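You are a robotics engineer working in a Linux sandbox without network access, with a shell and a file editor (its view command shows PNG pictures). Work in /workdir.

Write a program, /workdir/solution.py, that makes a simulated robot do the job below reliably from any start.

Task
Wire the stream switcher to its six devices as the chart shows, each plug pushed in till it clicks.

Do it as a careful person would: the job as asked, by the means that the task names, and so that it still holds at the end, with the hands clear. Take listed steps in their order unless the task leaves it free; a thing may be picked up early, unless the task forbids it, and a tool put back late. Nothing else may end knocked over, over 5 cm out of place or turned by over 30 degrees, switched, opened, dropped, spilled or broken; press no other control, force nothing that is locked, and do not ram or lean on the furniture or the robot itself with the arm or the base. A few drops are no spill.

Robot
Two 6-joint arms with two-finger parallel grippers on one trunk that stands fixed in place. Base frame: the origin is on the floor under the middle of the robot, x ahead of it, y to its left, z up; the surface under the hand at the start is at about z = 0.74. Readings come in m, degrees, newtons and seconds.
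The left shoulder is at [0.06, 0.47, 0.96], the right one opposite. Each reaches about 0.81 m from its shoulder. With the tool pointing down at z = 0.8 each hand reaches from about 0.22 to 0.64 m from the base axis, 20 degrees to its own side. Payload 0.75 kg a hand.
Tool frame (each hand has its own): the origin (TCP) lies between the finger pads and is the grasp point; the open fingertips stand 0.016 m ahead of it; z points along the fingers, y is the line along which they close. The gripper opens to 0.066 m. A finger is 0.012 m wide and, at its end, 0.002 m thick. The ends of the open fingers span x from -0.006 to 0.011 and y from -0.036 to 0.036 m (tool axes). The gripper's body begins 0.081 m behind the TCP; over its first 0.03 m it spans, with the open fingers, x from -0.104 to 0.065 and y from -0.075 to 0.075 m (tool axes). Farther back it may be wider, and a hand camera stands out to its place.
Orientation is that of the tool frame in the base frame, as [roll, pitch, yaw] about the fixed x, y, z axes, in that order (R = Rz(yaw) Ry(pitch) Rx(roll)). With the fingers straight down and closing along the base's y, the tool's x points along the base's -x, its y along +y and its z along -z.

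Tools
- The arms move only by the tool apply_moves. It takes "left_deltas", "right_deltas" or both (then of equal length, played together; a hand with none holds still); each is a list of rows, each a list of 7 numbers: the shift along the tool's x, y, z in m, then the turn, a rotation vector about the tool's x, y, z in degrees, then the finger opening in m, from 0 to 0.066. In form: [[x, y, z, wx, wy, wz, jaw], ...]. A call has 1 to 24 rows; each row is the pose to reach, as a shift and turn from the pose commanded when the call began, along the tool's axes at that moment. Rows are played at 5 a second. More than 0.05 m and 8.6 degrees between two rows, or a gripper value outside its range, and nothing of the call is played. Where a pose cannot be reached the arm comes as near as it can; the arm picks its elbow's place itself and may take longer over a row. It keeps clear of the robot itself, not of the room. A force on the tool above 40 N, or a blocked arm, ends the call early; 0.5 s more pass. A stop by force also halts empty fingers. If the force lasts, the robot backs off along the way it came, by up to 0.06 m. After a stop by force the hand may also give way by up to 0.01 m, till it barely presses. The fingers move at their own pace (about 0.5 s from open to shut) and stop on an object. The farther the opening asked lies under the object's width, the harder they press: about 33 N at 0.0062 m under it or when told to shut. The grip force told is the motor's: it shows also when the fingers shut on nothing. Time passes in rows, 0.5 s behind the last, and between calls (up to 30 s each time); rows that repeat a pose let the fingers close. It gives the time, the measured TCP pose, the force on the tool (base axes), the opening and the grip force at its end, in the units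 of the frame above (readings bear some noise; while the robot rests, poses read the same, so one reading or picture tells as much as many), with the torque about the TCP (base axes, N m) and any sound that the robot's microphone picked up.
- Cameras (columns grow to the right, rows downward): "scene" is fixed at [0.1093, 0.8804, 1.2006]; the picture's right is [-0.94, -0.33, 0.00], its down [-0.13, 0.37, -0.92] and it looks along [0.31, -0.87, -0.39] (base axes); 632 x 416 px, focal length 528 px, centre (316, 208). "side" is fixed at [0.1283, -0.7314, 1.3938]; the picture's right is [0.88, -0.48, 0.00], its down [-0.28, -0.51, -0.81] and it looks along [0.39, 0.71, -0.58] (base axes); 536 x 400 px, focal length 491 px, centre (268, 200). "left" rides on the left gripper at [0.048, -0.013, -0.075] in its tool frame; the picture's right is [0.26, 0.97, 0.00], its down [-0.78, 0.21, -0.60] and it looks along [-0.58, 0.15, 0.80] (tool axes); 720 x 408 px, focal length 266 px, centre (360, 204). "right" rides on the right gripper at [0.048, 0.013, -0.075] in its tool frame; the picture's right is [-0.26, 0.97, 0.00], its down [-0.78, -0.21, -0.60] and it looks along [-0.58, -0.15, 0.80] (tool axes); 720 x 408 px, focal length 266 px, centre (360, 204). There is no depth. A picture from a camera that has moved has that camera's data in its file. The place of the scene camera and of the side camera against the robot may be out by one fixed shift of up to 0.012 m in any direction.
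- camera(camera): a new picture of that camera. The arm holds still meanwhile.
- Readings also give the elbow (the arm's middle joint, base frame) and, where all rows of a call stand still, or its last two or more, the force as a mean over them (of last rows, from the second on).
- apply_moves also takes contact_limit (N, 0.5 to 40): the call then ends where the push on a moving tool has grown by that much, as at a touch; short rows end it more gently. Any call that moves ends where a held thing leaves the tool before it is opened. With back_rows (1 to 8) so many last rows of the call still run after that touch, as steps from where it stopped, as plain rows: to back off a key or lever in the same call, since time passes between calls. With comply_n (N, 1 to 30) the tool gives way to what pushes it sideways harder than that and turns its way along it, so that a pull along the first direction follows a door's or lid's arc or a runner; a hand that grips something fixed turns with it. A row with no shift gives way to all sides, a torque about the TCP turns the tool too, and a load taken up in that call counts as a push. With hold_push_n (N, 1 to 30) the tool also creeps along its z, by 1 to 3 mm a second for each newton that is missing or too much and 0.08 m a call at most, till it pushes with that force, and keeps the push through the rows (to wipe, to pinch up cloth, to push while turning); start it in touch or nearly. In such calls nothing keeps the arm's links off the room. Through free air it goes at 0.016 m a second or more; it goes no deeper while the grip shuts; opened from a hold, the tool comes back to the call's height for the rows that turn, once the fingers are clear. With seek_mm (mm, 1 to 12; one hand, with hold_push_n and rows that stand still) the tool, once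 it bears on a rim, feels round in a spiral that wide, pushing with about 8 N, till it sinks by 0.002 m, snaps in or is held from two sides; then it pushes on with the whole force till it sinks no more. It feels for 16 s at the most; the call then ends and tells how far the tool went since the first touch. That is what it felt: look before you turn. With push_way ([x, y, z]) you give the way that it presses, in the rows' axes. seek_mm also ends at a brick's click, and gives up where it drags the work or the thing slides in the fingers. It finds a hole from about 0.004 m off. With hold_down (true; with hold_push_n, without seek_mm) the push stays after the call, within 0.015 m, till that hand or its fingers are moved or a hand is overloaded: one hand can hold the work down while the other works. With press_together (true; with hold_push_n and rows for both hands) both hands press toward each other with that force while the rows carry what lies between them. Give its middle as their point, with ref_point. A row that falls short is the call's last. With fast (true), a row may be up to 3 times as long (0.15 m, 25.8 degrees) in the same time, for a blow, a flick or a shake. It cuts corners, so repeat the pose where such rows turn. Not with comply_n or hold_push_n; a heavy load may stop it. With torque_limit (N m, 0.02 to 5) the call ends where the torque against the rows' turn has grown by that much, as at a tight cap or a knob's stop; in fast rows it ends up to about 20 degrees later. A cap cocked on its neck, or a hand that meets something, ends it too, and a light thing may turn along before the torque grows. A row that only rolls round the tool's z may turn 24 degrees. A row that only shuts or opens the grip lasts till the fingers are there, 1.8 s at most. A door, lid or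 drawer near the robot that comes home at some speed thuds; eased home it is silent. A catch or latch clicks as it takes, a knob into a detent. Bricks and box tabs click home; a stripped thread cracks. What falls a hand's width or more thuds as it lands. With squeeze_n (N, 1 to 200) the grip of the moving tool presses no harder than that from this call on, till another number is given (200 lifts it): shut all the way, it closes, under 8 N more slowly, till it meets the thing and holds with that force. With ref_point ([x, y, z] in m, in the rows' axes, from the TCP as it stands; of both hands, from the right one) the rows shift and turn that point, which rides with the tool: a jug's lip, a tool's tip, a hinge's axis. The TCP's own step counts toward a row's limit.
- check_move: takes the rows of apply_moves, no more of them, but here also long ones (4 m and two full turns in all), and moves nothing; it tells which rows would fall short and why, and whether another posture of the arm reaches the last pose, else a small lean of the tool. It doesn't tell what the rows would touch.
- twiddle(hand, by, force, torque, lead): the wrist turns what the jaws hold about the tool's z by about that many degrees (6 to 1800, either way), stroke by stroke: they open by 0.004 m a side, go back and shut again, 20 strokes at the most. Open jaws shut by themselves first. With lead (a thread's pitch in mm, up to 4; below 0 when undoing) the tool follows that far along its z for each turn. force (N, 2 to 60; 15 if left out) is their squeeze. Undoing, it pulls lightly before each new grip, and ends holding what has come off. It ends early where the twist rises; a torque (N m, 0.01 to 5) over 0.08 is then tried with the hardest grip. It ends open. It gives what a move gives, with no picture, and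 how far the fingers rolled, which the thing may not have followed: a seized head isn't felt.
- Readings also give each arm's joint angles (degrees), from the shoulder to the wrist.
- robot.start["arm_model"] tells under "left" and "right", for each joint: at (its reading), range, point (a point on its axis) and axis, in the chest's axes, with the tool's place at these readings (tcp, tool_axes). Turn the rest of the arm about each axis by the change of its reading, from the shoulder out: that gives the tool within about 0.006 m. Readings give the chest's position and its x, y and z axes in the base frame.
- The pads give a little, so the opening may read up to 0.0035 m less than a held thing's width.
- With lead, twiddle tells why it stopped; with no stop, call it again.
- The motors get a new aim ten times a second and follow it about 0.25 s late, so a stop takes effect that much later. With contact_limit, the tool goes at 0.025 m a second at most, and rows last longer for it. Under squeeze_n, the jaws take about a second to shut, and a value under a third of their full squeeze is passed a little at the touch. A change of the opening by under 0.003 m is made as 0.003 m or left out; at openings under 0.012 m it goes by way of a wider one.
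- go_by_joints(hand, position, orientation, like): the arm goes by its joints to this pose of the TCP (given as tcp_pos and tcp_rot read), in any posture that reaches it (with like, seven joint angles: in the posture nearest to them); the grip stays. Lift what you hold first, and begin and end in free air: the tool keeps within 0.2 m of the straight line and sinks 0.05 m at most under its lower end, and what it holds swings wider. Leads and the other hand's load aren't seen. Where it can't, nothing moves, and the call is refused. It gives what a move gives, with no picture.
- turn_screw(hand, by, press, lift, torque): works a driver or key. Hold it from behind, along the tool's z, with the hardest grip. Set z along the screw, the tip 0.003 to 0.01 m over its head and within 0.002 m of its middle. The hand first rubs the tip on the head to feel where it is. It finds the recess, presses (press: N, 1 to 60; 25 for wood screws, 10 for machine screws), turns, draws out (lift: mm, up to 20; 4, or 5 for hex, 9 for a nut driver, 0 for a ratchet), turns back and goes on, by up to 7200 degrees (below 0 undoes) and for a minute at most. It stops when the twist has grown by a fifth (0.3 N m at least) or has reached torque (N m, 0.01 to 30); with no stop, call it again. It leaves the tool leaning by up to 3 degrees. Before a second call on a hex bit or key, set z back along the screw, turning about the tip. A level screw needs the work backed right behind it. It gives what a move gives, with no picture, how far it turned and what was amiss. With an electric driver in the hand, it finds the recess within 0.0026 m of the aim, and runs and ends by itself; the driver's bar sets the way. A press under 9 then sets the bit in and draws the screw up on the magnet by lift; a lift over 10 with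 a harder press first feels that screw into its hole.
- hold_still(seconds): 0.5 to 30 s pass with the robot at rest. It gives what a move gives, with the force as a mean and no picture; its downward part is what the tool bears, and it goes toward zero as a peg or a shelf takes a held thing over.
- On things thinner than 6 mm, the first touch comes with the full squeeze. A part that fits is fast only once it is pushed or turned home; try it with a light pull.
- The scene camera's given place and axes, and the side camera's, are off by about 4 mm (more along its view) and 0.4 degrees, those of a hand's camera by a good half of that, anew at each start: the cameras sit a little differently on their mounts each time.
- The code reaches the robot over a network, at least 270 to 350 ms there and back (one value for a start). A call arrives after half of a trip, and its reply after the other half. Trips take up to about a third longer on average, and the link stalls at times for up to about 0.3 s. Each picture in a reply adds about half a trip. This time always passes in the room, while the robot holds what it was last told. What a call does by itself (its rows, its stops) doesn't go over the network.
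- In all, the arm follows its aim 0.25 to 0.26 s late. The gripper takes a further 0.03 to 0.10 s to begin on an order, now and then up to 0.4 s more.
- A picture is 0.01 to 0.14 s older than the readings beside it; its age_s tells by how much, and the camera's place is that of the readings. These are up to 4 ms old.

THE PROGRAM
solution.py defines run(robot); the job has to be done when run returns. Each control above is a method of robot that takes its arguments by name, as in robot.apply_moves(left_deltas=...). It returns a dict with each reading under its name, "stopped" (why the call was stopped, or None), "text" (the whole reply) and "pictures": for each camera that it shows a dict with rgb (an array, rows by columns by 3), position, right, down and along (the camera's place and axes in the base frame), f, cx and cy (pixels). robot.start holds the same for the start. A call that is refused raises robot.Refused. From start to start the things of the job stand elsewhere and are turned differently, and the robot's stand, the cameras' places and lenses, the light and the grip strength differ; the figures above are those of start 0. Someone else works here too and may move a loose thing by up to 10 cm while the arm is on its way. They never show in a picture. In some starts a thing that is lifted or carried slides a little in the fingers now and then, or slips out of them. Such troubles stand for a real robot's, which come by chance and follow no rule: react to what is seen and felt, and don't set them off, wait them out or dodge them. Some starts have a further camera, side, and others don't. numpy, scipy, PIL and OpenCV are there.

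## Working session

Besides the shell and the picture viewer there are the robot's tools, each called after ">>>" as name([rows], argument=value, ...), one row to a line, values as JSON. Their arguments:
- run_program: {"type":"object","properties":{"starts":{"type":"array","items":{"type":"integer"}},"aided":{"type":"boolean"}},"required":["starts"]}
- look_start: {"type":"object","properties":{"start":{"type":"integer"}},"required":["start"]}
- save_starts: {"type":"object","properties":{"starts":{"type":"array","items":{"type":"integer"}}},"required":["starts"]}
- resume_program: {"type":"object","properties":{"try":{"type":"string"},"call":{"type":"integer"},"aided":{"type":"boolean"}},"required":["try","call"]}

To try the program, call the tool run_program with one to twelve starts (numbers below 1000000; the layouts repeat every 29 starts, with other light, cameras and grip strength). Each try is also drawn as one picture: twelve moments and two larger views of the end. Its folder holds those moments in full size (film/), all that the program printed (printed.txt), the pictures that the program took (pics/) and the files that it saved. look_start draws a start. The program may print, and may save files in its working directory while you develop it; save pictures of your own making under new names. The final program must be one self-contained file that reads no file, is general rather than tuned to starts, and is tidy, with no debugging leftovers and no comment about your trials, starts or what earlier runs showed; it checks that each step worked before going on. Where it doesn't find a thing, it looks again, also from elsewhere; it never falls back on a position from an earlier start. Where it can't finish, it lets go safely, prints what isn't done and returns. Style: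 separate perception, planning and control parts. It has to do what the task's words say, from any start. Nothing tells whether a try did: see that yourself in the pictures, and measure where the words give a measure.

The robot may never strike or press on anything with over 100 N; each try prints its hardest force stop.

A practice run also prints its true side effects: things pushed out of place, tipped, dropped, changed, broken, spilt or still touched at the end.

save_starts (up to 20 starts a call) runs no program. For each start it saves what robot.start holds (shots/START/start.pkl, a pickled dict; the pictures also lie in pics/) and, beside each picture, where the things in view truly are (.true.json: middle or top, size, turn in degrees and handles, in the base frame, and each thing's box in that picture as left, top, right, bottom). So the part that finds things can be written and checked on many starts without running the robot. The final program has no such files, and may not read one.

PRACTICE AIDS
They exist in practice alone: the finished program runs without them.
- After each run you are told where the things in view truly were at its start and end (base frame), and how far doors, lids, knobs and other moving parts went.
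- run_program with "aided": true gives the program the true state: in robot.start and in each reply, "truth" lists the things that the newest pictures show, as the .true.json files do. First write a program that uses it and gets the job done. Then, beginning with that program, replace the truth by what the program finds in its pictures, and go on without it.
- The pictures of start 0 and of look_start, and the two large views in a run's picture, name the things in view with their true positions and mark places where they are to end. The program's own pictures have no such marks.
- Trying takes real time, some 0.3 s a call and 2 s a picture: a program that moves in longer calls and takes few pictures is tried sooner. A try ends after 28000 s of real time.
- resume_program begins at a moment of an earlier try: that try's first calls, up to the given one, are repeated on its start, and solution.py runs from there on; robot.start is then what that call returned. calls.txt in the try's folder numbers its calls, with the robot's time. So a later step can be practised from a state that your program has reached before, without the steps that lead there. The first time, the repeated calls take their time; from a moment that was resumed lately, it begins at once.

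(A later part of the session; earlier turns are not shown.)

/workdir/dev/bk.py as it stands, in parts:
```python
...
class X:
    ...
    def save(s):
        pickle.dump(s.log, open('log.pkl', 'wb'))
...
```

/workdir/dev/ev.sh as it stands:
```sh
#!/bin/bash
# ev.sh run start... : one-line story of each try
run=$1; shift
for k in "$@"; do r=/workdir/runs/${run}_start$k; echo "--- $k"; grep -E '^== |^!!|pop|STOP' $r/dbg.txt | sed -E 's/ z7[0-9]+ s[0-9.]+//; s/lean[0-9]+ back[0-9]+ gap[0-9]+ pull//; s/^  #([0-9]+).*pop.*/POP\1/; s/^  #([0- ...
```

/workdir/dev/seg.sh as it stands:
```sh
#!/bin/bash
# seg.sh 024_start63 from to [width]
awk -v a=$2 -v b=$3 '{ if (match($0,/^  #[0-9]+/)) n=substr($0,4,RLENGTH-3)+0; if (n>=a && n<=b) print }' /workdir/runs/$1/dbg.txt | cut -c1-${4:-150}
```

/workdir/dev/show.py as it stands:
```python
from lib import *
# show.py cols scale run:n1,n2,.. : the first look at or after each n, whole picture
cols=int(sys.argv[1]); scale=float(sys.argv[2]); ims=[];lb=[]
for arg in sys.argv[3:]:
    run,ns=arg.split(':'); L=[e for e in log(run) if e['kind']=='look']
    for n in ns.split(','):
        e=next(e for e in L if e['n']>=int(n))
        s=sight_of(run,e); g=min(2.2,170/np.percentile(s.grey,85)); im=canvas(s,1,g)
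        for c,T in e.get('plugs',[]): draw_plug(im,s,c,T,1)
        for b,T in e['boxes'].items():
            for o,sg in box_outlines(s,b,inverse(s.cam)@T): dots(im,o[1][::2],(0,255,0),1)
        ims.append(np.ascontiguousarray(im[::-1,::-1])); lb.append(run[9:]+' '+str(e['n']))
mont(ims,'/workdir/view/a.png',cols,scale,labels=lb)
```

```bash
cd /workdir; cp -r src old/src_025; for s in 290 320 350 381 412 442 473 504 535 567 598 628; do echo "--$s $(cat runs/025_start$s/printed.txt)"; done; dev/ev.sh 025 290 320 350 381 412 442 473 504 535 567 598 628
```

```text
--290 
--320 
--350 
--381 
--412 
--442 
--473 
--504 
--535 
--567 
--598 
--628 
--- 290
!75 hooks [('purple', 'yellow')];75 spot p(493,368,14) l 0 p(499,286,0);!77 the plug is not where it was seen;81 spot p(488,347,12) l 0 p(515,266,0);99 spot y(496,299,-4) l 0 y(528,338,0);119 spot p(516,265,-4) l 0 p(510,294,0);142 spot y(529,340,2) l 0 y(531,258,0);!162 unhooked p(473,417,21) p(513,296,1) y(490,228,-9) y(530,254,-14);167 spot r(482,-66,-1) r 0 r(512,-76,0);190 spot r(485,3,-2) r 0 r(513,-36,0);210 spot g(521,-194,-5) r 0 g(508,-210,0);231 spot w(464,100,2) l 0 w(412,-50,0);254 monitor w(419,-56,-23) r 0 ;300 switcher w(432,111,69) l 0 ;!326 the robot has let off the push;!328 left in [ 2.   0.1 -0.2][-0.5 -1.6  0. ];!336 search white True;339 spot w(534,26,28) r 0 w(452,33,0);362 switcher w(451,41,45) r 0 ;408 spot y(490,228,-9) l 0 y(514,180,0);429 switcher p(512,295,1) l 0 ;478 mic p(451,359,67) l 0 ;538 switcher y(516,181,4) l 0 ;576 router y(519,249,6) l 0 ;627 camera r(512,-37,-6) l 0 ;666 switcher r(465,-36,-79) l 0 ;718 switcher b(495,-301,-8) r 0 ;760 speaker b(466,-324,-65) r 0 ;807 switcher g(526,-124,-5) r 0 ;851 power g(508,-210,-8) r 0 ;
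--- 320
!77 hooks [('yellow', 'purple')];77 spot y(463,201,-17) l 0 y(508,309,0);95 spot p(454,268,2) l 0 p(506,230,0);114 spot y(509,310,4) l 0 y(509,273,0);133 spot p(506,229,1) l 0 p(507,310,0);!151 unhooked y(456,121,-33) y(511,272,-2) p(508,314,13) p(460,341,10);160 spot w(495,68,-12) l 0 w(503,84,0);189 spot w(481,-1,-11) l 0 w(516,42,0);218 spot r(500,-85,1) r 0 r(403,64,0);241 switcher r(456,-122,-22) r 0 ;299 camera r(418,88,23) l 0 ;342 switcher b(495,-383,17) r 0 ;385 speaker b(494,-425,-55) r 0 ;427 switcher g(482,-224,19) r 0 ;469 power g(507,-294,5) r 0 ;511 spot w(517,42,1) l 0 w(455,-37,0);534 drag w(428,-4,-8) l 0 w(358,-4,0);550 drag w(409,11,-21) l 0 w(339,11,0);564 monitor w(441,1,-12) r 0 ;!575 something is in the fingers' way;582 monitor w(425,-22,-27) r 0 ;626 switcher w(514,77,58) r 0 ;672 spot y(459,126,-40) l 0 y(506,160,0);693 spot p(505,315,17) l 0 p(435,-38,0);715 switcher p(425,-42,-35) r 24 ;!761 the robot has let off the push;777 mic p(394,266,75) l 0 ;833 router y(490,266,48) l 0 ;894 switcher y(550,174,-21) l 0 ;!923 the robot has let off the push;!977 left in [ 7.3 -1.2 -0.1][0.4 1.  0.3];983 switcher y(551,26,-5) l 0 ;
--- 350
!74 hooks [];74 spot r(458,-134,1) r 0 r(511,-166,0);97 spot r(461,-59,4) r 0 r(511,-125,0);121 spot g(507,-257,-14) r 0 g(510,-225,0);146 monitor w(479,14,30) r 0 ;193 switcher w(427,24,71) r 0 ;236 spot p(469,286,37) l 0 p(470,-42,0);258 switcher p(470,-49,-31) r 0 ;308 mic p(410,268,74) l 0 ;360 switcher y(492,154,11) l 0 ;403 router y(475,226,37) l 0 ;457 spot r(512,-125,-2) r 0 r(432,65,0);480 camera r(422,92,69) l 0 ;520 spot r(474,-140,-77) r 0 r(452,45,0);541 switcher r(453,25,-28) l 0 ;584 speaker b(364,-435,-33) r 0 ;622 drag b(440,-334,-5) r 0 b(345,-334,0);635 switcher b(421,-311,23) r 0 ;!648 the plug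 cannot be pushed home with this grip;658 switcher b(464,-130,54) r 0 ;701 switcher g(508,-224,1) r 0 ;745 power g(491,-323,-17) r 0 ;
--- 381
!71 hooks [];71 spot r(472,-30,-10) l 0 r(492,-29,0);96 monitor w(461,44,-1) r 0 ;140 switcher w(466,106,59) l 0 ;195 spot y(461,241,-5) l 0 y(517,259,0);215 switcher p(473,389,-29) l 0 ;269 mic p(457,375,60) l 0 ;318 switcher y(516,259,3) l 0 ;359 router y(473,321,34) l 0 ;414 camera r(493,-31,-5) l 0 ;!462 search red True;462 switcher r(470,-26,-74) l 0 ;515 spot b(455,-306,-6) r 0 b(515,-299,0);535 power g(504,-263,-20) r 0 ;582 switcher g(531,-189,22) r 0 ;622 switcher b(515,-300,-4) r 0 ;662 speaker b(467,-406,-86) r 0 ;
--- 412
!75 hooks [];75 spot r(478,-48,-5) r 0 r(493,-69,0);99 spot r(483,20,-4) l 0 r(492,-28,0);121 spot w(445,64,-13) l 0 w(392,-36,0);145 switcher w(449,135,19) l 0 ;206 monitor w(410,-57,-25) r 0 ;254 spot y(420,219,7) l 0 y(497,189,0);272 switcher p(400,329,4) l 0 ;326 mic p(407,372,73) l 0 ;392 switcher y(497,192,7) l 0 ;432 router y(447,302,36) l 0 ;470 camera r(493,-33,-11) l 0 ;516 switcher r(461,-23,-75) l 0 ;564 spot b(480,-280,17) r 0 b(460,-263,-20);582 speaker b(500,-349,-5) r 0 ;627 switcher b(501,-234,1) r 0 ;668 switcher g(502,-124,-8) r 0 ;716 power g(492,-193,-8) r 0 ;
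--- 442
!78 hooks [];78 spot r(506,-140,34) r 0 r(495,-169,0);100 spot r(467,-82,34) r 0 r(510,-126,0);122 monitor w(498,-26,21) r 0 ;161 switcher w(460,10,62) r 0 ;200 spot y(462,138,-6) l 0 y(508,163,0);219 spot p(428,267,16) l 0 p(430,-21,0);239 switcher p(427,-29,-29) r 31 ;STOP284;!284 stopped in row 9 (right hand): the force on the tool passed its limit at 40 N (the re;!308 search purple True;308 mic p(365,252,79) l 0 ;362 switcher y(509,174,42) l 0 ;405 router y(478,221,35) l 0 ;443 spot r(510,-122,10) r 0 r(452,39,0);471 switcher r(539,-158,25) r 0 ;STOP508;!508 stopped in row 3 (right hand): the force on the tool passed its limit at 40 N (the re;!510 left in [ 5.1  1.7 -1.8][-0.1  0.2  0.1];516 switcher r(545,-1,6) l 0 ;546 camera r(443,51,-2) l 0 ;595 spot g(444,-344,-22) r 0 g(522,-332,0);616 switcher b(491,-397,-25) r 0 ;654 speaker b(449,-417,-66) r 0 ;699 drag g(427,-258,-9) r 0 g(384,-269,8);713 switcher g(442,-268,-6) r 0 ;!726 the plug has left its place in the fingers;734 switcher g(483,-184,5) r 0 ;!747 the plug has left its place in the fingers;!761 search green True;761 switcher g(501,-164,7) r 26 ;!768 the plug cannot be made out in the fingers;!773 no route g(464,-169,-176) 0;773 power g(534,-176,-10) r 0 ;830 switcher g(460,-216,88) r 0 ;
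--- 473
!74 hooks [];74 spot g(484,-138,-13) r 0 g(500,-111,0);98 monitor w(495,49,25) r 0 ;142 switcher w(458,105,62) l 0 ;192 spot y(516,222,3) l 0 y(501,185,0);211 switcher p(467,382,2) l 0 ;265 mic p(436,376,71) l 0 ;312 switcher y(502,185,-3) l 0 ;353 router y(511,294,12) l 0 ;406 spot r(453,-67,4) r 0 r(447,36,0);429 camera r(443,27,10) l 0 ;473 switcher r(429,-21,-72) l 0 ;!485 the plug cannot be made out in the fingers;490 switcher r(426,-15,-75) l 0 ;!499 the plug cannot be made out in the fingers;504 drag r(410,35,-60) l 0 r(349,70,-15);517 switcher r(374,40,-74) l 0 ;562 speaker b(366,-340,-26) r 0 ;604 switcher b(497,-230,0) r 0 ;644 switcher g(497,-117,-7) r 0 ;689 power g(470,-215,-19) r 0 ;
--- 504
!75 hooks [('green', 'blue')];75 spot g(459,-117,12) r 0 g(522,-227,0);95 spot b(418,-206,-21) r 0 b(514,-157,0);113 spot g(523,-226,-6) r 0 g(492,-201,0);131 spot b(512,-157,-7) r 0 b(503,-233,0);!150 unhooked g(447,-42,33) g(495,-199,-3) b(499,-237,-24) b(393,-277,-37);155 spot r(472,-4,-14) l 0 r(493,-7,0);183 spot r(492,63,-10) l 0 r(492,36,0);!204 search green True;207 spot g(447,-41,33) r 0 g(492,-56,0);231 spot w(476,159,-10) l 0 w(459,-107,-20);253 monitor w(463,-108,-25) r 0 ;305 switcher w(459,181,65) l 0 ;354 spot y(461,295,-1) l 0 y(498,312,0);372 spot p(388,411,0) l 0 p(428,273,20);390 switcher p(431,268,1) l 0 ;442 mic p(398,421,75) l 0 ;490 switcher y(502,332,50) l 0 ;531 router y(467,377,34) l 0 ;574 camera r(495,38,-8) l 0 ;616 switcher r(470,30,-71) l 0 ;!628 out of reach;!630 out of reach;635 switcher r(491,74,-60) l 26 ;!637 the plug sticks in a socket;641 switcher r(491,74,-61) l 26 ;!643 the plug sticks in a socket;647 drag r(442,153,-52) l 0 r(397,153,0);660 switcher r(449,90,-53) l 0 ;704 spot g(498,-201,-14) r 0 g(541,-180,0);722 spot b(483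,-252,-46) r 0 b(446,34,0);745 switcher b(450,41,22) l 0 ;791 speaker b(375,-266,-67) r 0 ;830 switcher g(508,-49,9) r 0 ;867 power g(543,-183,-18) r 0 ;
--- 535
!74 hooks [];74 spot r(476,-141,2) r 0 r(520,-165,0);94 spot r(480,-70,4) r 0 r(505,-122,0);113 spot g(482,-263,-8) r 0 g(519,-299,0);136 monitor w(443,2,-17) r 0 ;!183 search white True;183 switcher w(444,18,66) r 0 ;232 spot y(525,123,15) l 0 y(486,83,0);250 spot p(417,267,-18) l 0 p(423,-17,0);268 switcher p(424,-18,-25) r 0 ;323 mic p(385,246,65) l 0 ;369 switcher y(524,91,14) l 0 ;415 router y(509,193,19) l 0 ;459 spot r(508,-121,-4) r 0 r(445,33,0);481 switcher r(534,-160,13) r 0 ;528 camera r(458,39,-30) l 0 ;565 speaker b(396,-440,-27) r 0 ;604 switcher b(504,-356,-16) r 0 ;646 switcher g(493,-190,7) r 0 ;693 power g(520,-299,-6) r 0 ;
--- 567
!71 hooks [];71 spot r(482,-7,-13) l 0 r(496,-27,0);93 spot g(519,-189,-1) r 0 g(510,-195,0);116 spot w(479,106,2) l 0 w(396,-20,0);141 monitor w(405,-29,-30) r 0 ;190 switcher w(439,116,67) l 0 ;238 spot y(505,246,33) l 0 y(520,254,0);256 switcher p(418,363,14) l 0 ;306 mic p(384,364,78) l 0 ;360 switcher y(517,263,29) l 0 ;398 router y(466,306,29) l 0 ;431 camera r(496,-34,-17) l 0 ;!478 search red True;478 switcher r(467,-24,-74) l 0 ;533 speaker b(524,-303,32) r 0 ;577 switcher b(501,-239,2) r 0 ;618 switcher g(518,-123,-1) r 0 ;662 power g(516,-197,-9) r 0 ;
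--- 598
!78 hooks [];78 spot r(492,9,5) l 0 r(511,-20,0);100 spot g(501,-144,-2) r 0 g(512,-119,0);123 spot w(443,81,-23) l 0 w(412,-42,0);147 monitor w(414,-54,-29) r 0 ;192 switcher w(453,120,64) l 0 ;238 spot y(453,221,40) l 0 y(506,193,0);256 switcher p(437,331,-6) l 0 ;303 mic p(437,372,65) l 0 ;355 switcher y(503,197,17) l 0 ;394 router y(423,290,39) l 0 ;437 camera r(513,-20,-1) l 0 ;483 switcher r(463,-25,-78) l 0 ;567 speaker b(511,-324,-6) r 0 ;604 switcher b(519,-255,-14) r 8 ;642 switcher g(513,-118,-0) r 0 ;681 power g(504,-218,-14) r 0 ;
--- 628
!76 hooks [];76 spot r(444,7,33) r 0 r(529,-22,0);98 spot g(494,-145,17) r 0 g(514,-114,0);119 monitor w(486,71,35) r 0 ;!169 search blue True;169 switcher w(442,109,68) l 0 ;214 spot y(444,196,-20) l 0 y(509,185,0);234 switcher p(480,340,-26) l 0 ;280 mic p(485,367,58) l 0 ;336 switcher y(507,188,2) l 0 ;376 router y(486,279,20) l 0 ;419 spot r(472,-62,61) r 0 r(454,39,0);443 camera r(462,58,40) l 0 ;!492 search red True;492 switcher r(483,216,56) l 0 ;!502 the plug cannot be made out in the fingers;507 switcher r(482,212,54) l 0 ;!514 the fingers do not hold the plug by its sides;519 drag r(449,170,47) l 0 r(381,152,7);533 switcher r(421,193,44) l 0 ;582 speaker b(380,-316,-16) r 0 ;626 spot b(438,-170,38) r 0 b(465,-195,-20);644 switcher b(480,-181,20) r 0 ;689 switcher g(515,-112,25) r 0 ;732 power g(519,-218,-14) r 0 ;
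```

View /workdir/runs/025_start628/film.png

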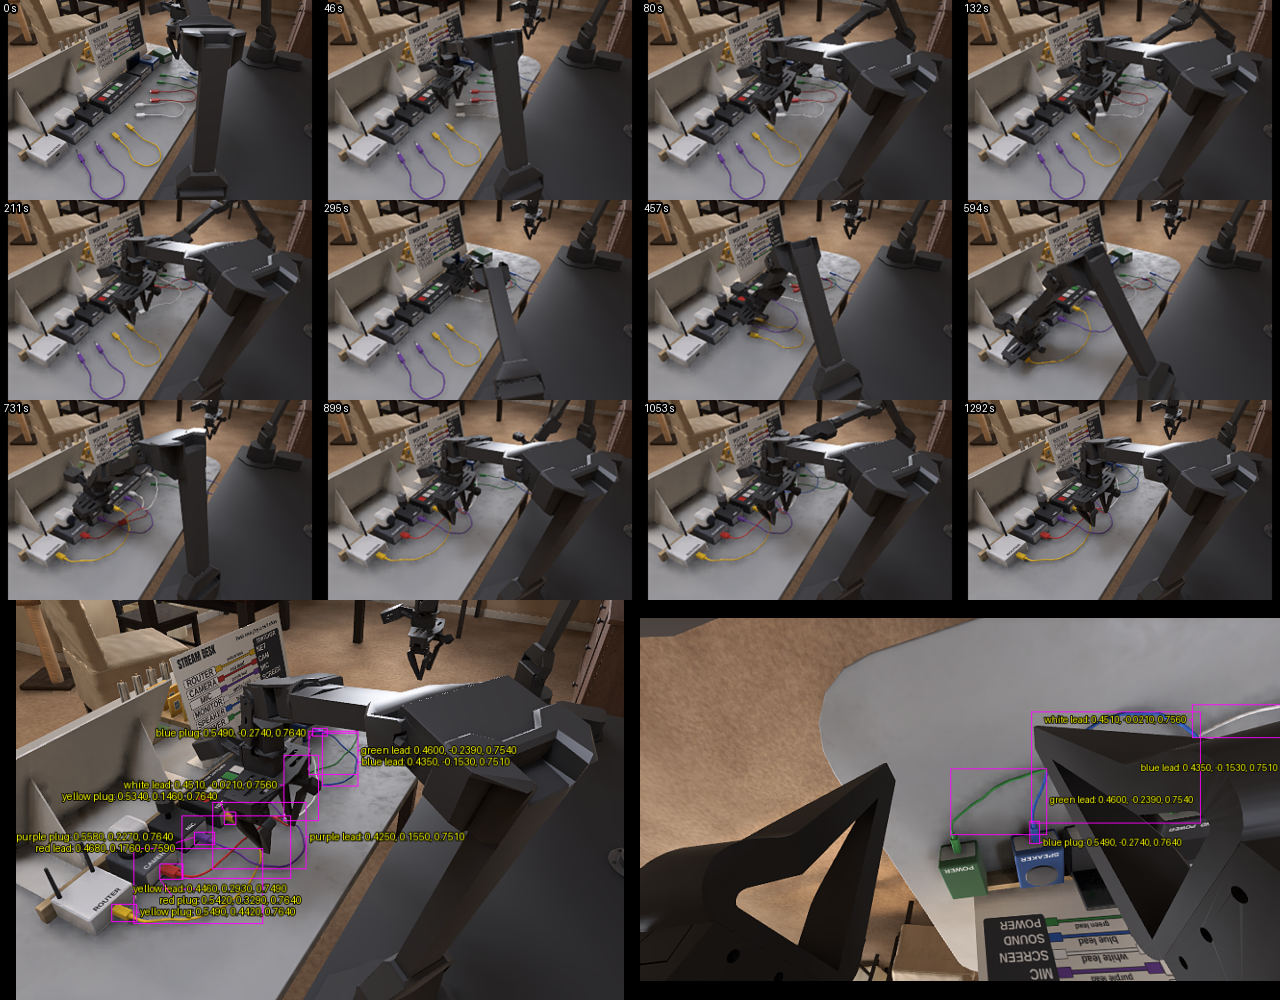

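```bash
cd /workdir && for s in 290 320 350 381 412 442 473 504 535 567 598 628; do echo "$s snaps $(grep -c snap runs/025_start$s/dbg.txt) pops $(grep -c "pop" runs/025_start$s/dbg.txt) left $(grep -c 'left the tool' runs/025_start$s/dbg.txt)"; done; grep -n "snap\|^??\|^==" runs/025_start628/dbg.txt | cut -c1-170 | sed -n 18,70p
```

```text
290 snaps 12 pops 0 left 0
320 snaps 12 pops 0 left 0
350 snaps 12 pops 0 left 0
381 snaps 12 pops 0 left 0
412 snaps 12 pops 0 left 0
442 snaps 12 pops 0 left 0
473 snaps 12 pops 0 left 0
504 snaps 12 pops 0 left 0
535 snaps 12 pops 0 left 0
567 snaps 12 pops 0 left 0
598 snaps 12 pops 0 left 0
628 snaps 12 pops 0 left 0
675:  #476 t725 la [542.6 332.2 775.8] F[-13.1, 0.8, -0.1] w19.0  ['heard: snap']
696:== #492 switcher r(483,216,56) z748 s0.77 l lean31 back18 gap7 pull0 
718:== #507 switcher r(482,212,54) z747 s0.81 l lean31 back12 gap7 pull0 
736:== #519 drag r(449,170,47) z746 s0.00 l lean25 back0 gap7 pull0 r(381,152,7)
755:== #533 switcher r(421,193,44) z746 s1.00 l lean25 back18 gap7 pull0 
813:  #572 t880 la [536.5 105.8 772.8] F[-20.5, 7.8, 1.2] w19.0  ['heard: snap']
828:== #582 speaker b(380,-316,-16) z746 s1.00 r lean31 back18 gap7 pull0 
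881:  #618 t948 rh [ 549.  -272.6  776.2] F[-15.5, -3.2, 1.0] w10.9  ['heard: snap']
892:== #626 spot b(438,-170,38) z746 s1.00 r lean22 back18 gap7 pull0 b(465,-195,-20)
916:== #644 switcher b(480,-181,20) z746 s1.00 r lean31 back18 gap7 pull0 
970:  #681 t1046 ra [533.8 -20.7 777.5] F[-16.5, -4.9, 1.0] w10.9  ['heard: snap']
983:== #689 switcher g(515,-112,25) z746 s0.89 r lean31 back12 gap7 pull0 
1038:  #726 t1115 ra [537.9 -62.7 776.9] F[-17.8, -9.2, 0.8] w11.9  ['heard: snap']
1048:== #732 power g(519,-218,-14) z747 s1.00 r lean31 back18 gap7 pull0 
1140:  #792 t1220 ra [ 553.4 -409.1  775.8] F[-16.9, -0.9, -6.0] w11.9  ['heard: snap']
1149:??  #799 pow g [-1.4  0.4  0.1][ 1.1  0.2 -2.3] s1.00 seen1.00 
1153:??  #802 spe b [-0.7  0.2 -0. ][ 0.5  0.1 -0. ] s1.00 seen1.00 
1157:??  #805 mon w [-1.1  0.8 -0.6][ -0.6   2.4 -10.4] s1.00 seen1.00 
1161:??  #808 swi g [-1.1 -0.6 -0.1][0.4 0.5 3.4] s1.00 seen1.00 
1165:??  #811 swi b [-0.1 -0.1 -0. ][0.4 0.3 0.7] s1.00 seen1.00 
1169:??  #814 swi w [-0.4  0.3 -0. ][0.1 0.3 0.2] s1.00 seen1.00 
1174:??  #818 swi p [-0.2  0.5 -0. ][-0.4  0.2  0. ] s1.00 seen1.00 
1178:??  #821 swi r [-0.3  0.3 -0. ][-0.2  0.4 -2.1] s1.00 seen1.00 
1187:??  #829 swi y [-0.6  0.5  0.1][-0.1  0.  -2. ] s1.00 seen1.00 
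1191:??  #832 mic p [ 0.3  0.4 -0. ][-0.2  0.1  0.2] s1.00 seen1.00 
1195:??  #835 cam r [-0.4 -0.5 -0. ][0.3 0.3 2.9] s1.00 seen1.00 
1199:??  #838 rou y [-0.8 -0.7 -0.1][-0.   0.3  2.9] s1.00 seen1.00 
```

```bash
cd /workdir && grep -n "snap\|^??\|^==\|^!!" runs/025_start442/dbg.txt | cut -c1-170 | tail -32; sed -n 1,86p src/p2_things.py
```

```text
784:== #546 camera r(443,51,-2) z746 s1.00 l lean31 back18 gap7 pull0 
843:  #586 t871 la [542.2 226.9 778.5] F[-17.8, 3.8, -0.1] w18.8  ['heard: snap']
857:== #595 spot g(444,-344,-22) z746 s1.00 r lean31 back18 gap7 pull0 g(522,-332,0)
884:== #616 switcher b(491,-397,-25) z746 s1.00 r lean31 back18 gap7 pull0 
933:  #648 t961 ra [ 530.5 -125.8  777. ] F[-19.7, -7.8, 0.0] w10.8  ['heard: snap']
943:== #654 speaker b(449,-417,-66) z746 s1.00 r lean22 back18 gap7 pull0 
999:  #693 t1027 ra [ 546.  -377.1  776.4] F[-19.5, -2.5, 2.4] w10.8  ['heard: snap']
1009:== #699 drag g(427,-258,-9) z746 s0.00 r lean25 back0 gap2 pull0 g(384,-269,8)
1028:== #713 switcher g(442,-268,-6) z747 s0.89 r lean31 back24 gap7 pull0 
1045:!! #726 the plug has left its place in the fingers
1056:== #734 switcher g(483,-184,5) z747 s0.86 r lean31 back28 gap7 pull0 
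1073:!! #747 the plug has left its place in the fingers
1090:!! #761 search green True
1091:== #761 switcher g(501,-164,7) z747 s0.73 r lean25 back24 gap7 pull26 
1102:!! #768 the plug cannot be made out in the fingers
1110:!! #773 no route g(464,-169,-176) 0
1111:== #773 power g(534,-176,-10) z747 s1.00 r lean22 back18 gap2 pull0 
1184:  #824 t1202 ra [ 542.2 -489.6  774.7] F[-20.7, 1.1, -0.5] w11.8  ['heard: snap']
1194:== #830 switcher g(460,-216,88) z746 s1.00 r lean31 back18 gap7 pull0 
1242:  #862 t1260 ra [ 528.9 -168.1  773.7] F[-17.1, -5.0, 0.7] w11.8  ['heard: snap']
1256:??  #874 swi g [-0.8 -0.3 -0.1][0.4 0.3 3. ] s1.00 seen1.00 
1260:??  #877 swi b [-0.3 -0.1 -0. ][0.1 0.1 1.1] s1.00 seen1.00 
1269:??  #885 swi w [-0.1 -0.2 -0. ][0.2 0.2 0.3] s1.00 seen1.00 
1273:??  #888 swi p [-0.1  0.  -0.1][ 1.1  0.4 -0.2] s1.00 seen1.00 
1277:??  #891 swi r [-0.3  0.4 -0.1][-0.2  0.3 -1.7] s1.00 seen1.00 
1282:??  #895 swi y [ 0.   0.3 -0.1][-0.6  0.6 -0.2] s0.98 seen1.00 
1286:??  #898 mic p [-0.7  0.4 -0.1][-0.5  0.3  1. ] s1.00 seen1.00 
1290:??  #901 cam r [ 0.1  0.1 -0. ][-0.3  0.3  0.7] s0.96 seen1.00 
1294:??  #904 rou y [-0.6 -1.2 -0.1][-0.6  0.3  0.9] s1.00 seen1.00 
1303:??  #912 mon w [-0.6  0.2  0. ][ 0.1 -0.1 -1.4] s1.00 seen1.00 
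1307:??  #915 spe b [-0.1  0.4 -0. ][ 0.3  0.1 -0.3] s1.00 seen1.00 
1311:??  #918 pow g [-0.1  0.3 -0.1][ 0.5  0.2 -2.1] s1.00 seen1.00 


# ---------------------------------------------------------------- what the things look like
# A box's frame lies in the middle of its socket plate, a plug's frame in the front face of its
# body; x is the way that a plug goes in, z is up. Sizes here are in millimetres.

TABLE = 0.74
SOCKET_HEIGHT = TABLE + 23 * MM
PLATE_HEIGHT = 32.6
ROUTER_FRONT = 33.3
PORT_PITCH = 42

Lead = namedtuple("Lead", "device port socket body tip")
CHART = {
    "yellow": Lead("router", 0, (13.0, 8.9), (34, 16, 13), (13, 11.7, 8)),
    "red": Lead("camera", 1, (15.1, 5.65), (34, 20, 12), (9, 14, 4.5)),
    "purple": Lead("mic", 2, (7.13,), (34, 14, 14), (30, 6.3)),
    "white": Lead("monitor", 3, (15.1, 5.65), (34, 20, 12), (9, 14, 4.5)),
    "blue": Lead("speaker", 4, (4.17,), (34, 12, 12), (14, 3.5)),
    "green": Lead("power", 5, (6.24,), (34, 13, 13), (9.5, 5.5)),
}
BODY, BOOT, CORD, CORD_WIDTH = 34, 10, 405, 6
HUES = {"yellow": (46, 0.72), "red": (2, 0.68), "purple": (268, 0.52), "blue": (222, 0.63), "green": (126, 0.51)}
PLATE_WIDTH = {"switcher": 252, "router": 84, "camera": 77.6, "mic": 67.3,
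               "monitor": 104.2, "speaker": 72.3, "power": 63.9}
CASINGS = {"speaker": "blue", "power": "green"}
BOXES = tuple(PLATE_WIDTH)
SOCKETS = [(box, colour) for colour, lead in CHART.items() for box in ("switcher", lead.device)]

# One finger as convex pieces in the tool frame, with y counted outward from its pad.
FINGER = [MM * np.array(piece) for piece in (
    [(8.4, 0.1, 16), (8.1, 1.8, 16.5), (-1.5, 0, 15.6), (-2.5, 2, 17),
     (17.6, 3.5, -40.5), (19.4, 25.4, -39), (-22.8, 5.8, -44), (-28.5, 22, -42)],
    [(27, 5, -45), (28, 23, -46), (28, 27, -51), (25, 28, -56), (19, 28, -59), (0, 6, -50), (0, 28, -50)],
    [(19, 28, -58), (19, 6, -58), (19, 28, -70), (19, 6, -70), (-22, 6, -44), (-22, 28, -70), (-22, 8, -70)])]


def finger_pieces(jaw):
    return [(piece + [0, jaw / 2, 0]) * [1, side, 1] for piece in FINGER for side in (1, -1)]


def section(size, x=0.0, y=0.0):
    """Rim of a rectangle (width, height) or a circle (diameter,) that stands across the x axis."""
    if len(size) == 1:
        angles = np.arange(24) * np.pi / 12
        rim = np.c_[np.cos(angles), np.sin(angles)] * size[0] / 2
    else:
        across = np.linspace(-0.5, 0.5, 2 + int(size[0] / 20))
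        rim = np.array(list(product(across, (-0.5, 0.5)))) * size
    return MM * np.c_[np.full(len(rim), x), rim + [y, 0]]


def rounded_block(size, radius):
    """Points on a block with round edges that reaches back from x = 0."""
    ways = np.array([way for way in product((0, 1), repeat=3) if any(way)], float)
    corner = np.array(size) / 2 - radius + radius * ways / length(ways)[:, None]
    return MM * (np.vstack([corner * signs for signs in product((1, -1), repeat=3)]) - [size[0] / 2, 0, 0])


def socket_offsets(box):
    """Sideways place (mm) of each lead's socket on a box."""
    if box == "switcher":
        return {colour: (2.5 - lead.port) * PORT_PITCH for colour, lead in CHART.items()}
    return {colour: 0.0 for colour, lead in CHART.items() if lead.device == box}


def socket_area(colour):
    size = np.array(CHART[colour].socket) * MM
    return size.prod() if len(size) == 2 else np.pi / 4 * size[0] ** 2


def plug_pieces(colour):
    """Body, boot and tip of a plug."""
    lead = CHART[colour]
    return (rounded_block(lead.body, 2),
            np.vstack([section((8.7,), -BODY), section((6.2,), -BODY - BOOT)]),
            np.vstack([section(lead.tip[1:]), section(lead.tip[1:], lead.tip[0] - 1),
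                       section(np.subtract(lead.tip[1:], 1.2), lead.tip[0])]))


def tip_length(colour):
    return CHART[colour].tip[0] * MM


def body_width(colour):
    return CHART[colour].body[1] * MM
```

```bash
cd /workdir && ls shots | wc -l; ls shots | sort -n | tr '\n' ' '; ls shots/1 shots/1/pics; python3 - <<'E'
import json,glob
d=json.load(open(glob.glob('/workdir/shots/1/pics/*scene*.true.json')[0]))
print(str(d)[:900])
E
ls view | head -50; ls runs/025_start628 runs/025_start628/film; ls runs/025_start628/pics | head -8
```

```text
29
0 1 2 3 4 5 6 7 8 9 10 11 12 13 14 15 16 17 18 19 20 21 22 23 24 25 26 27 28 shots/1:
pics
start.pkl

shots/1/pics:
000_left.json
000_left.png
000_left.true.json
000_right.json
000_right.png
000_right.true.json
000_scene.json
000_scene.png
000_scene.true.json
000_side.json
000_side.png
000_side.true.json
{'time_s': 0.0, 'things': [{'name': 'yellow lead', 'centre': [0.319, 0.2, 0.744], 'corners': [[0.262, 0.248, 0.743], [0.253, 0.184, 0.742], [0.407, 0.141, 0.746], [0.412, 0.211, 0.746]], 'top_z': 0.747, 'box': [113, 205, 171, 284]}, {'name': 'yellow plug', 'centre': [0.438, 0.203, 0.746], 'size': [0.016, 0.013, 0.057], 'yaw': -106.0, 'tilt': 90, 'foot_top_z': [0.74, 0.753], 'box': [153, 176, 171, 197]}, {'name': 'yellow plug', 'centre': [0.433, 0.133, 0.746], 'size': [0.016, 0.013, 0.057], 'yaw': -107.0, 'tilt': 90, 'foot_top_z': [0.74, 0.753], 'box': [185, 185, 204, 211]}, {'name': 'red lead', 'centre': [0.359, -0.12, 0.743], 'corners': [[0.452, -0.081, 0.746], [0.296, -0.088, 0.742], [0.295, -0.153, 0.742], [0.455, -0.151, 0.746]], 'top_z': 0.746, 'box': [281, 211, 334, 300]}, {'name': 'red plug', 'centre': [0.477, -0.08, 0.746], 'size': [0.02, 0.012, 0.053], 'yaw': -88.0, 'tilt': 90, 
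a.png
b.png
runs/025_start628:
calls.txt
dbg.txt
film
film.png
log.pkl
pics
printed.txt
solution.py

runs/025_start628/film:
00_0s.png
01_46s.png
02_80s.png
03_132s.png
04_211s.png
05_295s.png
06_457s.png
07_594s.png
08_731s.png
09_899s.png
10_1053s.png
11_1292s.png
000_left.json
000_left.png
000_right.json
000_right.png
000_scene.json
000_scene.png
000_side.json
000_side.png
```

```bash
cd /workdir && python3 - <<'E'
import cv2,numpy as np,json
from PIL import Image
tiles=[]
for s in range(29):
    im=np.array(Image.open(f'shots/{s}/pics/000_scene.png').convert('RGB'))
    c=json.load(open(f'shots/{s}/pics/000_scene.json'))
    if s==0: print(c)
    t=im[0:170,150:400]
    t=cv2.resize(t,None,fx=1.25,fy=1.25,interpolation=cv2.INTER_CUBIC)
    cv2.putText(t,str(s),(2,14),0,0.5,(255,255,0),1)
    tiles.append(t)
tiles.append(np.zeros_like(tiles[0]))
Image.fromarray(np.vstack([np.hstack(tiles[i:i+5]) for i in range(0,30,5)])).save('view/a.png')
E
```

```text
{'position': [0.1093, 0.8804, 1.2006], 'right': [-0.9436, -0.3312, 0.0], 'down': [-0.1288, 0.367, -0.9213], 'along': [0.3051, -0.8693, -0.3889], 'f': 528.4, 'cx': 316.0, 'cy': 208.0, 'age_s': 0.106}
```

View /workdir/view/a.png

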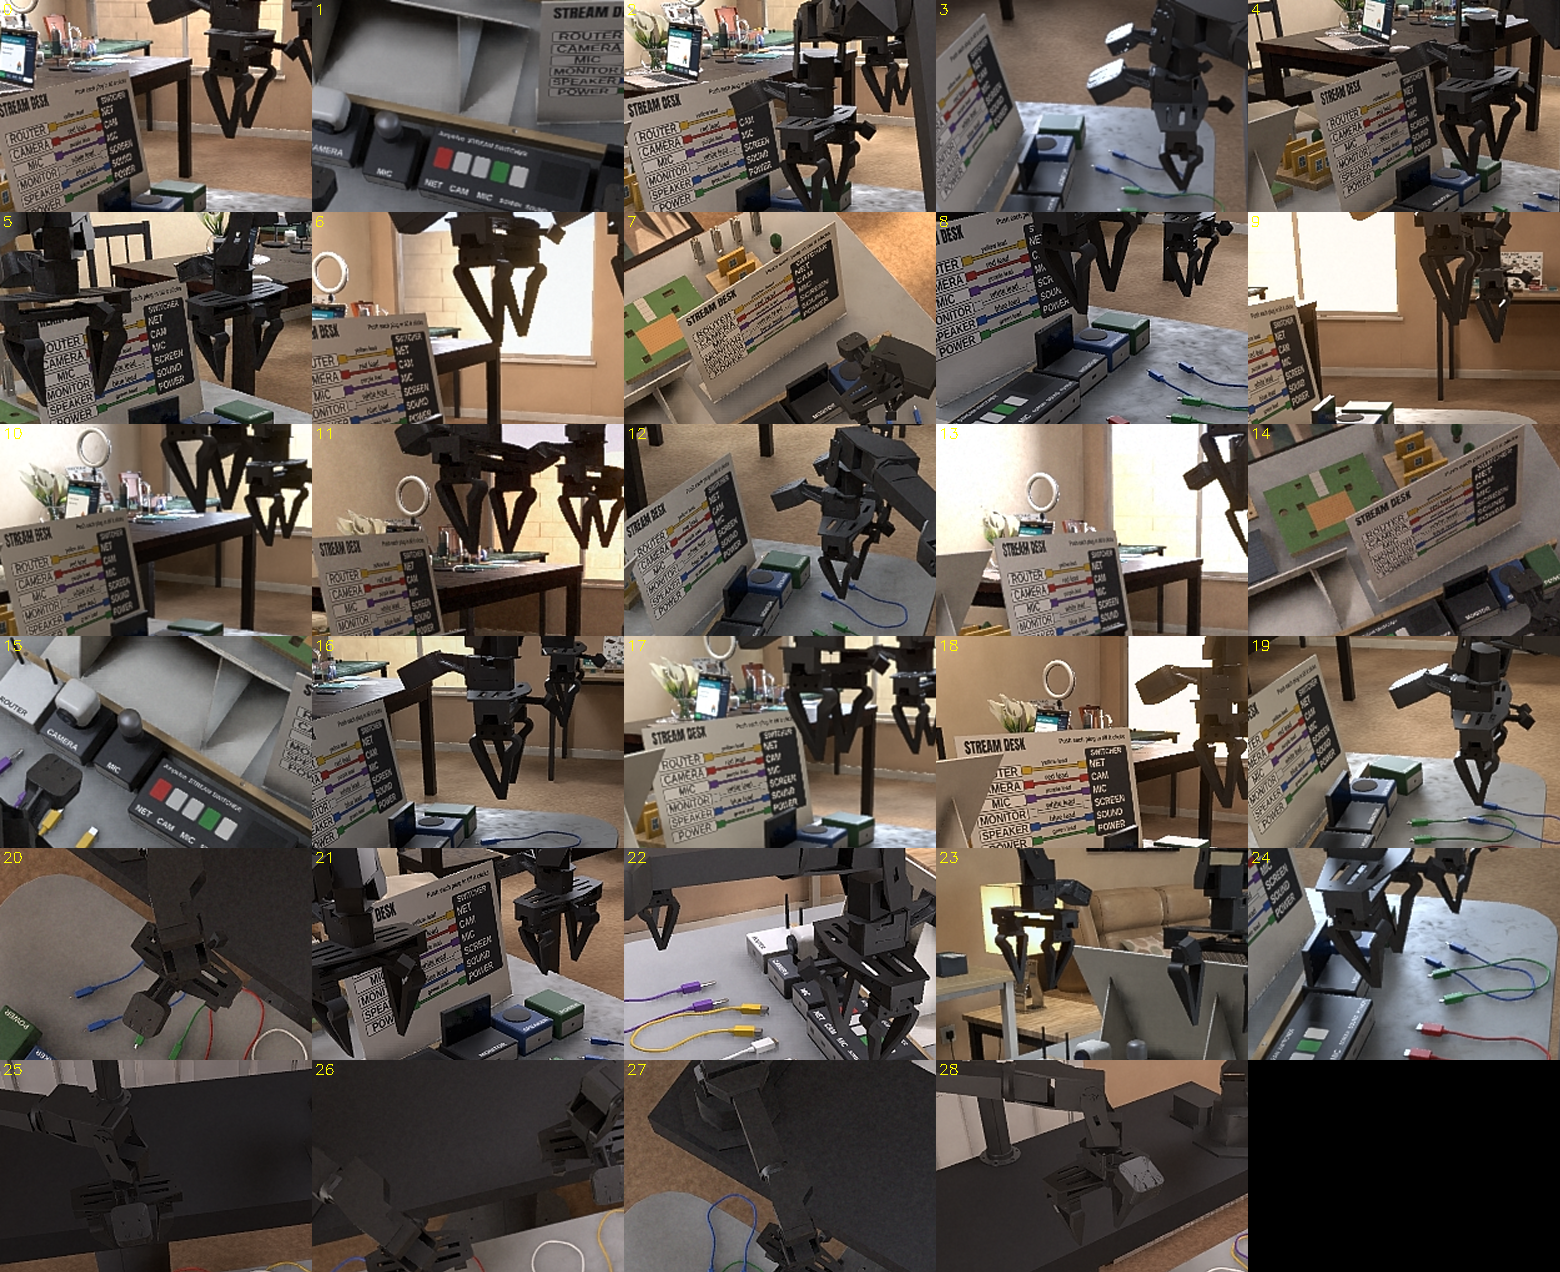

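```bash
cd /workdir && dev/seg.sh 025_start473 473 500 170 | grep -v "^  #" ; dev/seg.sh 025_start442 713 770 190 | grep -v "^  #"; dev/seg.sh 025_start628 492 504 170 | grep -v "^  #"; cd dev; python3 show.py 3 0.72 025_start473:483,485,499 025_start628:502 025_start442:720,722,726,745,747,768 2>&1 | tail -3
```

```text
  look 477 {'swi': 1.0, 'mon': 1.0, 'spe': 1.0, 'pow': 0.81}  
    sight [427.5 -19.8 745.9][  0.    0.5 -72.1] s0.85 seen1.00 b0.14 from [429.5 -21.1 743.8][ -2.1   2.5 -71.7]
  look 479 {'swi': 1.0, 'mon': 1.0, 'spe': 1.0, 'pow': 0.81}  
    sight [427.6 -20.5 745.7][  0.9   1.  -71.9] s0.69 seen1.00 b0.06 from [427.5 -19.8 745.9][  0.    0.5 -72.1]
  look 485 {'swi': 0.99, 'spe': 0.92, 'pow': 0.78}  
    grasped [-11.   -0.2  22.2][-179.8  -31.  -178.5] s0.53 b-0.05 sd0.6 from [-10.7   0.9  22.3][-179.   -32.   179.8]
!! #485 the plug cannot be made out in the fingers
  map r(429,-21,-72) b(394,-275,-27) b(366,-339,-27) g(497,-117,-7) g(470,-211,-15) | red bg
  look 490 {'swi': 1.0}  
  map r(426,-15,-75)* b(394,-275,-27) b(366,-339,-27) g(470,-211,-13)* g(497,-117,-7) | red bg
== #490 switcher r(426,-15,-75) z745 s0.96 l lean25 back18 gap7 pull0 
  look 492 {'swi': 1.0, 'mon': 1.0, 'spe': 1.0, 'pow': 0.81}  
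    sight [425.3 -13.6 745.4][ -0.3   1.6 -74.7] s0.86 seen1.00 b0.08 from [426.1 -15.1 745.3][ -0.9   0.3 -75.3]
  look 494 {'swi': 1.0, 'mon': 1.0, 'spe': 1.0, 'pow': 0.76}  
    sight [425.2 -13.3 744.9][ -0.1   3.4 -74.1] s0.75 seen1.00 b0.07 from [425.3 -13.6 745.4][ -0.3   1.6 -74.7]
  look 499 {'swi': 0.97, 'spe': 0.96, 'pow': 0.78}  
    grasped [-8.9 -0.1 21.4][-179.6  -25.9 -179.5] s0.52 b-0.05 sd0.6 from [-8.8  0.8 22.4][-179.8  -28.9  179.8]
!! #499 the plug cannot be made out in the fingers
  look 715 {'swi': 1.0, 'mon': 1.0, 'spe': 1.0}  
    sight [ 442.  -268.6  746.6][-0.2 -0.  -6.4] s0.83 seen1.00 b0.09 from [ 441.8 -268.5  746.4][ 1.5  1.1 -6. ]
  look 717 {'swi': 1.0, 'mon': 1.0}  
    sight [ 442.2 -268.8  746.6][-0.   0.2 -6.4] s0.83 seen1.00 b0.14 from [ 442.  -268.6  746.6][-0.2 -0.  -6.4]
  look 720 {'swi': 1.0, 'mon': 1.0}  
    grasped [-17.6   0.8  25. ][-179.7  -30.1  179. ] s0.79 b0.58 sd0.6 from [-14.4  -0.2  24. ][179.8 -31.2 179.4]
  look 722 {'swi': 1.0, 'mon': 1.0}  held [-17.6   0.8  25. ][-179.8  -30.   179.3] s0.58 b0.74
  look 724 {'swi': 1.0, 'spe': 1.0, 'pow': 1.0}  held [-17.7   0.9  24.9][-179.7  -29.9  178.8] s0.37 b0.65
  look 726 {'swi': 1.0} [551.6 -62.9  -0.6] held [-17.6   0.9  24.9][-179.7  -30.   178.7] s0.41 b0.61
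!! #726 the plug has left its place in the fingers
  map g(453,-307,-46) g(481,-185,0) | green 
  look 734 {'swi': 1.0, 'mon': 1.0}  
  map g(506,-214,-26)* g(483,-184,5)* | green 
== #734 switcher g(483,-184,5) z747 s0.86 r lean31 back28 gap7 pull0 
  look 736 {'swi': 1.0, 'mon': 1.0, 'pow': 1.0}  
    sight [ 483.2 -183.7  746.4][0.2 0.2 4.2] s0.88 seen1.00 b0.02 from [ 483.4 -183.6  746.4][0.3 0.6 4.6]
  look 738 {'swi': 1.0, 'mon': 1.0, 'pow': 1.0}  
    sight [ 482.8 -183.8  746.6][ 0.  -0.1  4.2] s0.89 seen1.00 b0.04 from [ 483.2 -183.7  746.4][0.2 0.2 4.2]
  look 741 {'swi': 0.98, 'pow': 1.0}  
    grasped [-18.6   0.5  27.4][-179.2  -31.   178.2] s0.58 b-0.04 sd0.6 from [-17.1  -1.5  26.4][ 179.4  -31.1 -179.8]
  look 743 {'swi': 1.0, 'pow': 0.98}  held [-18.7   0.6  27.4][-179.2  -30.9  178. ] s0.67 b-0.04
  look 745 {'swi': 1.0, 'spe': 1.0, 'pow': 1.0}  held [-18.7   0.6  27.4][-179.2  -31.   178.2] s0.57 b0.00
  look 747 {'swi': 1.0} [551.2 -62.7  -0.5] held [-18.7   0.5  27.4][-179.2  -31.   178.2] s0.43 b-0.05
!! #747 the plug has left its place in the fingers
  map g(506,-214,-26) g(501,-167,0) | green 
  look 755 {'swi': 1.0, 'mon': 1.0}  
  map g(532,-181,-13)* | green 
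  look 757 {'swi': 1.0, 'mon': 1.0}  
  look 759 {'swi': 1.0, 'mon': 1.0, 'spe': 1.0}  
  look 761 {'swi': 1.0, 'mon': 1.0}  
!! #761 search green True
== #761 switcher g(501,-164,7) z747 s0.73 r lean25 back24 gap7 pull26 
  look 763 {'swi': 1.0, 'pow': 1.0}  
    sight [ 501.6 -164.2  746.3][0.1 0.5 8.2] s0.75 seen1.00 b0.06 from [ 501.4 -164.3  746.2][-0.3  1.3  7.1]
  look 765 {'swi': 1.0, 'spe': 1.0}  
    sight [ 501.5 -164.2  746.5][0.1 0.2 8.3] s0.76 seen1.00 b0.08 from [ 501.6 -164.2  746.3][0.1 0.5 8.2]
  look 768 {'swi': 1.0, 'spe': 1.0}  
    grasped [-14.9  -0.2  22.2][-179.9  -25.3  179.5] s0.47 b-0.01 sd0.7 from [-14.4  -0.1  22.2][179.9 -25.7 179.9]
!! #768 the plug cannot be made out in the fingers
  look 494 {'swi': 0.99, 'cam': 1.0, 'mic': 1.0}  
    sight [479.7 211.2 754.2][-30.8  -6.5  56.3] s0.89 seen0.76 b0.21 from [483.3 216.  748.2][-0.3 -1.3 56.2]
  look 496 {'swi': 0.98, 'cam': 1.0, 'mic': 1.0}  
    sight [481.4 209.4 752.2][-19.4  -4.6  53. ] s0.77 seen0.85 b-0.01 from [479.7 211.2 754.2][-30.8  -6.5  56.3]
  look 502 {'swi': 0.95, 'cam': 1.0}  
    grasped [-11.7  -0.6  20. ][ 178.8  -24.2 -179.7] s0.48 b0.06 sd0.8 from [-10.7  -2.2  21. ][ 159.9  -26.2 -179.7]
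!! #502 the plug cannot be made out in the fingers
```

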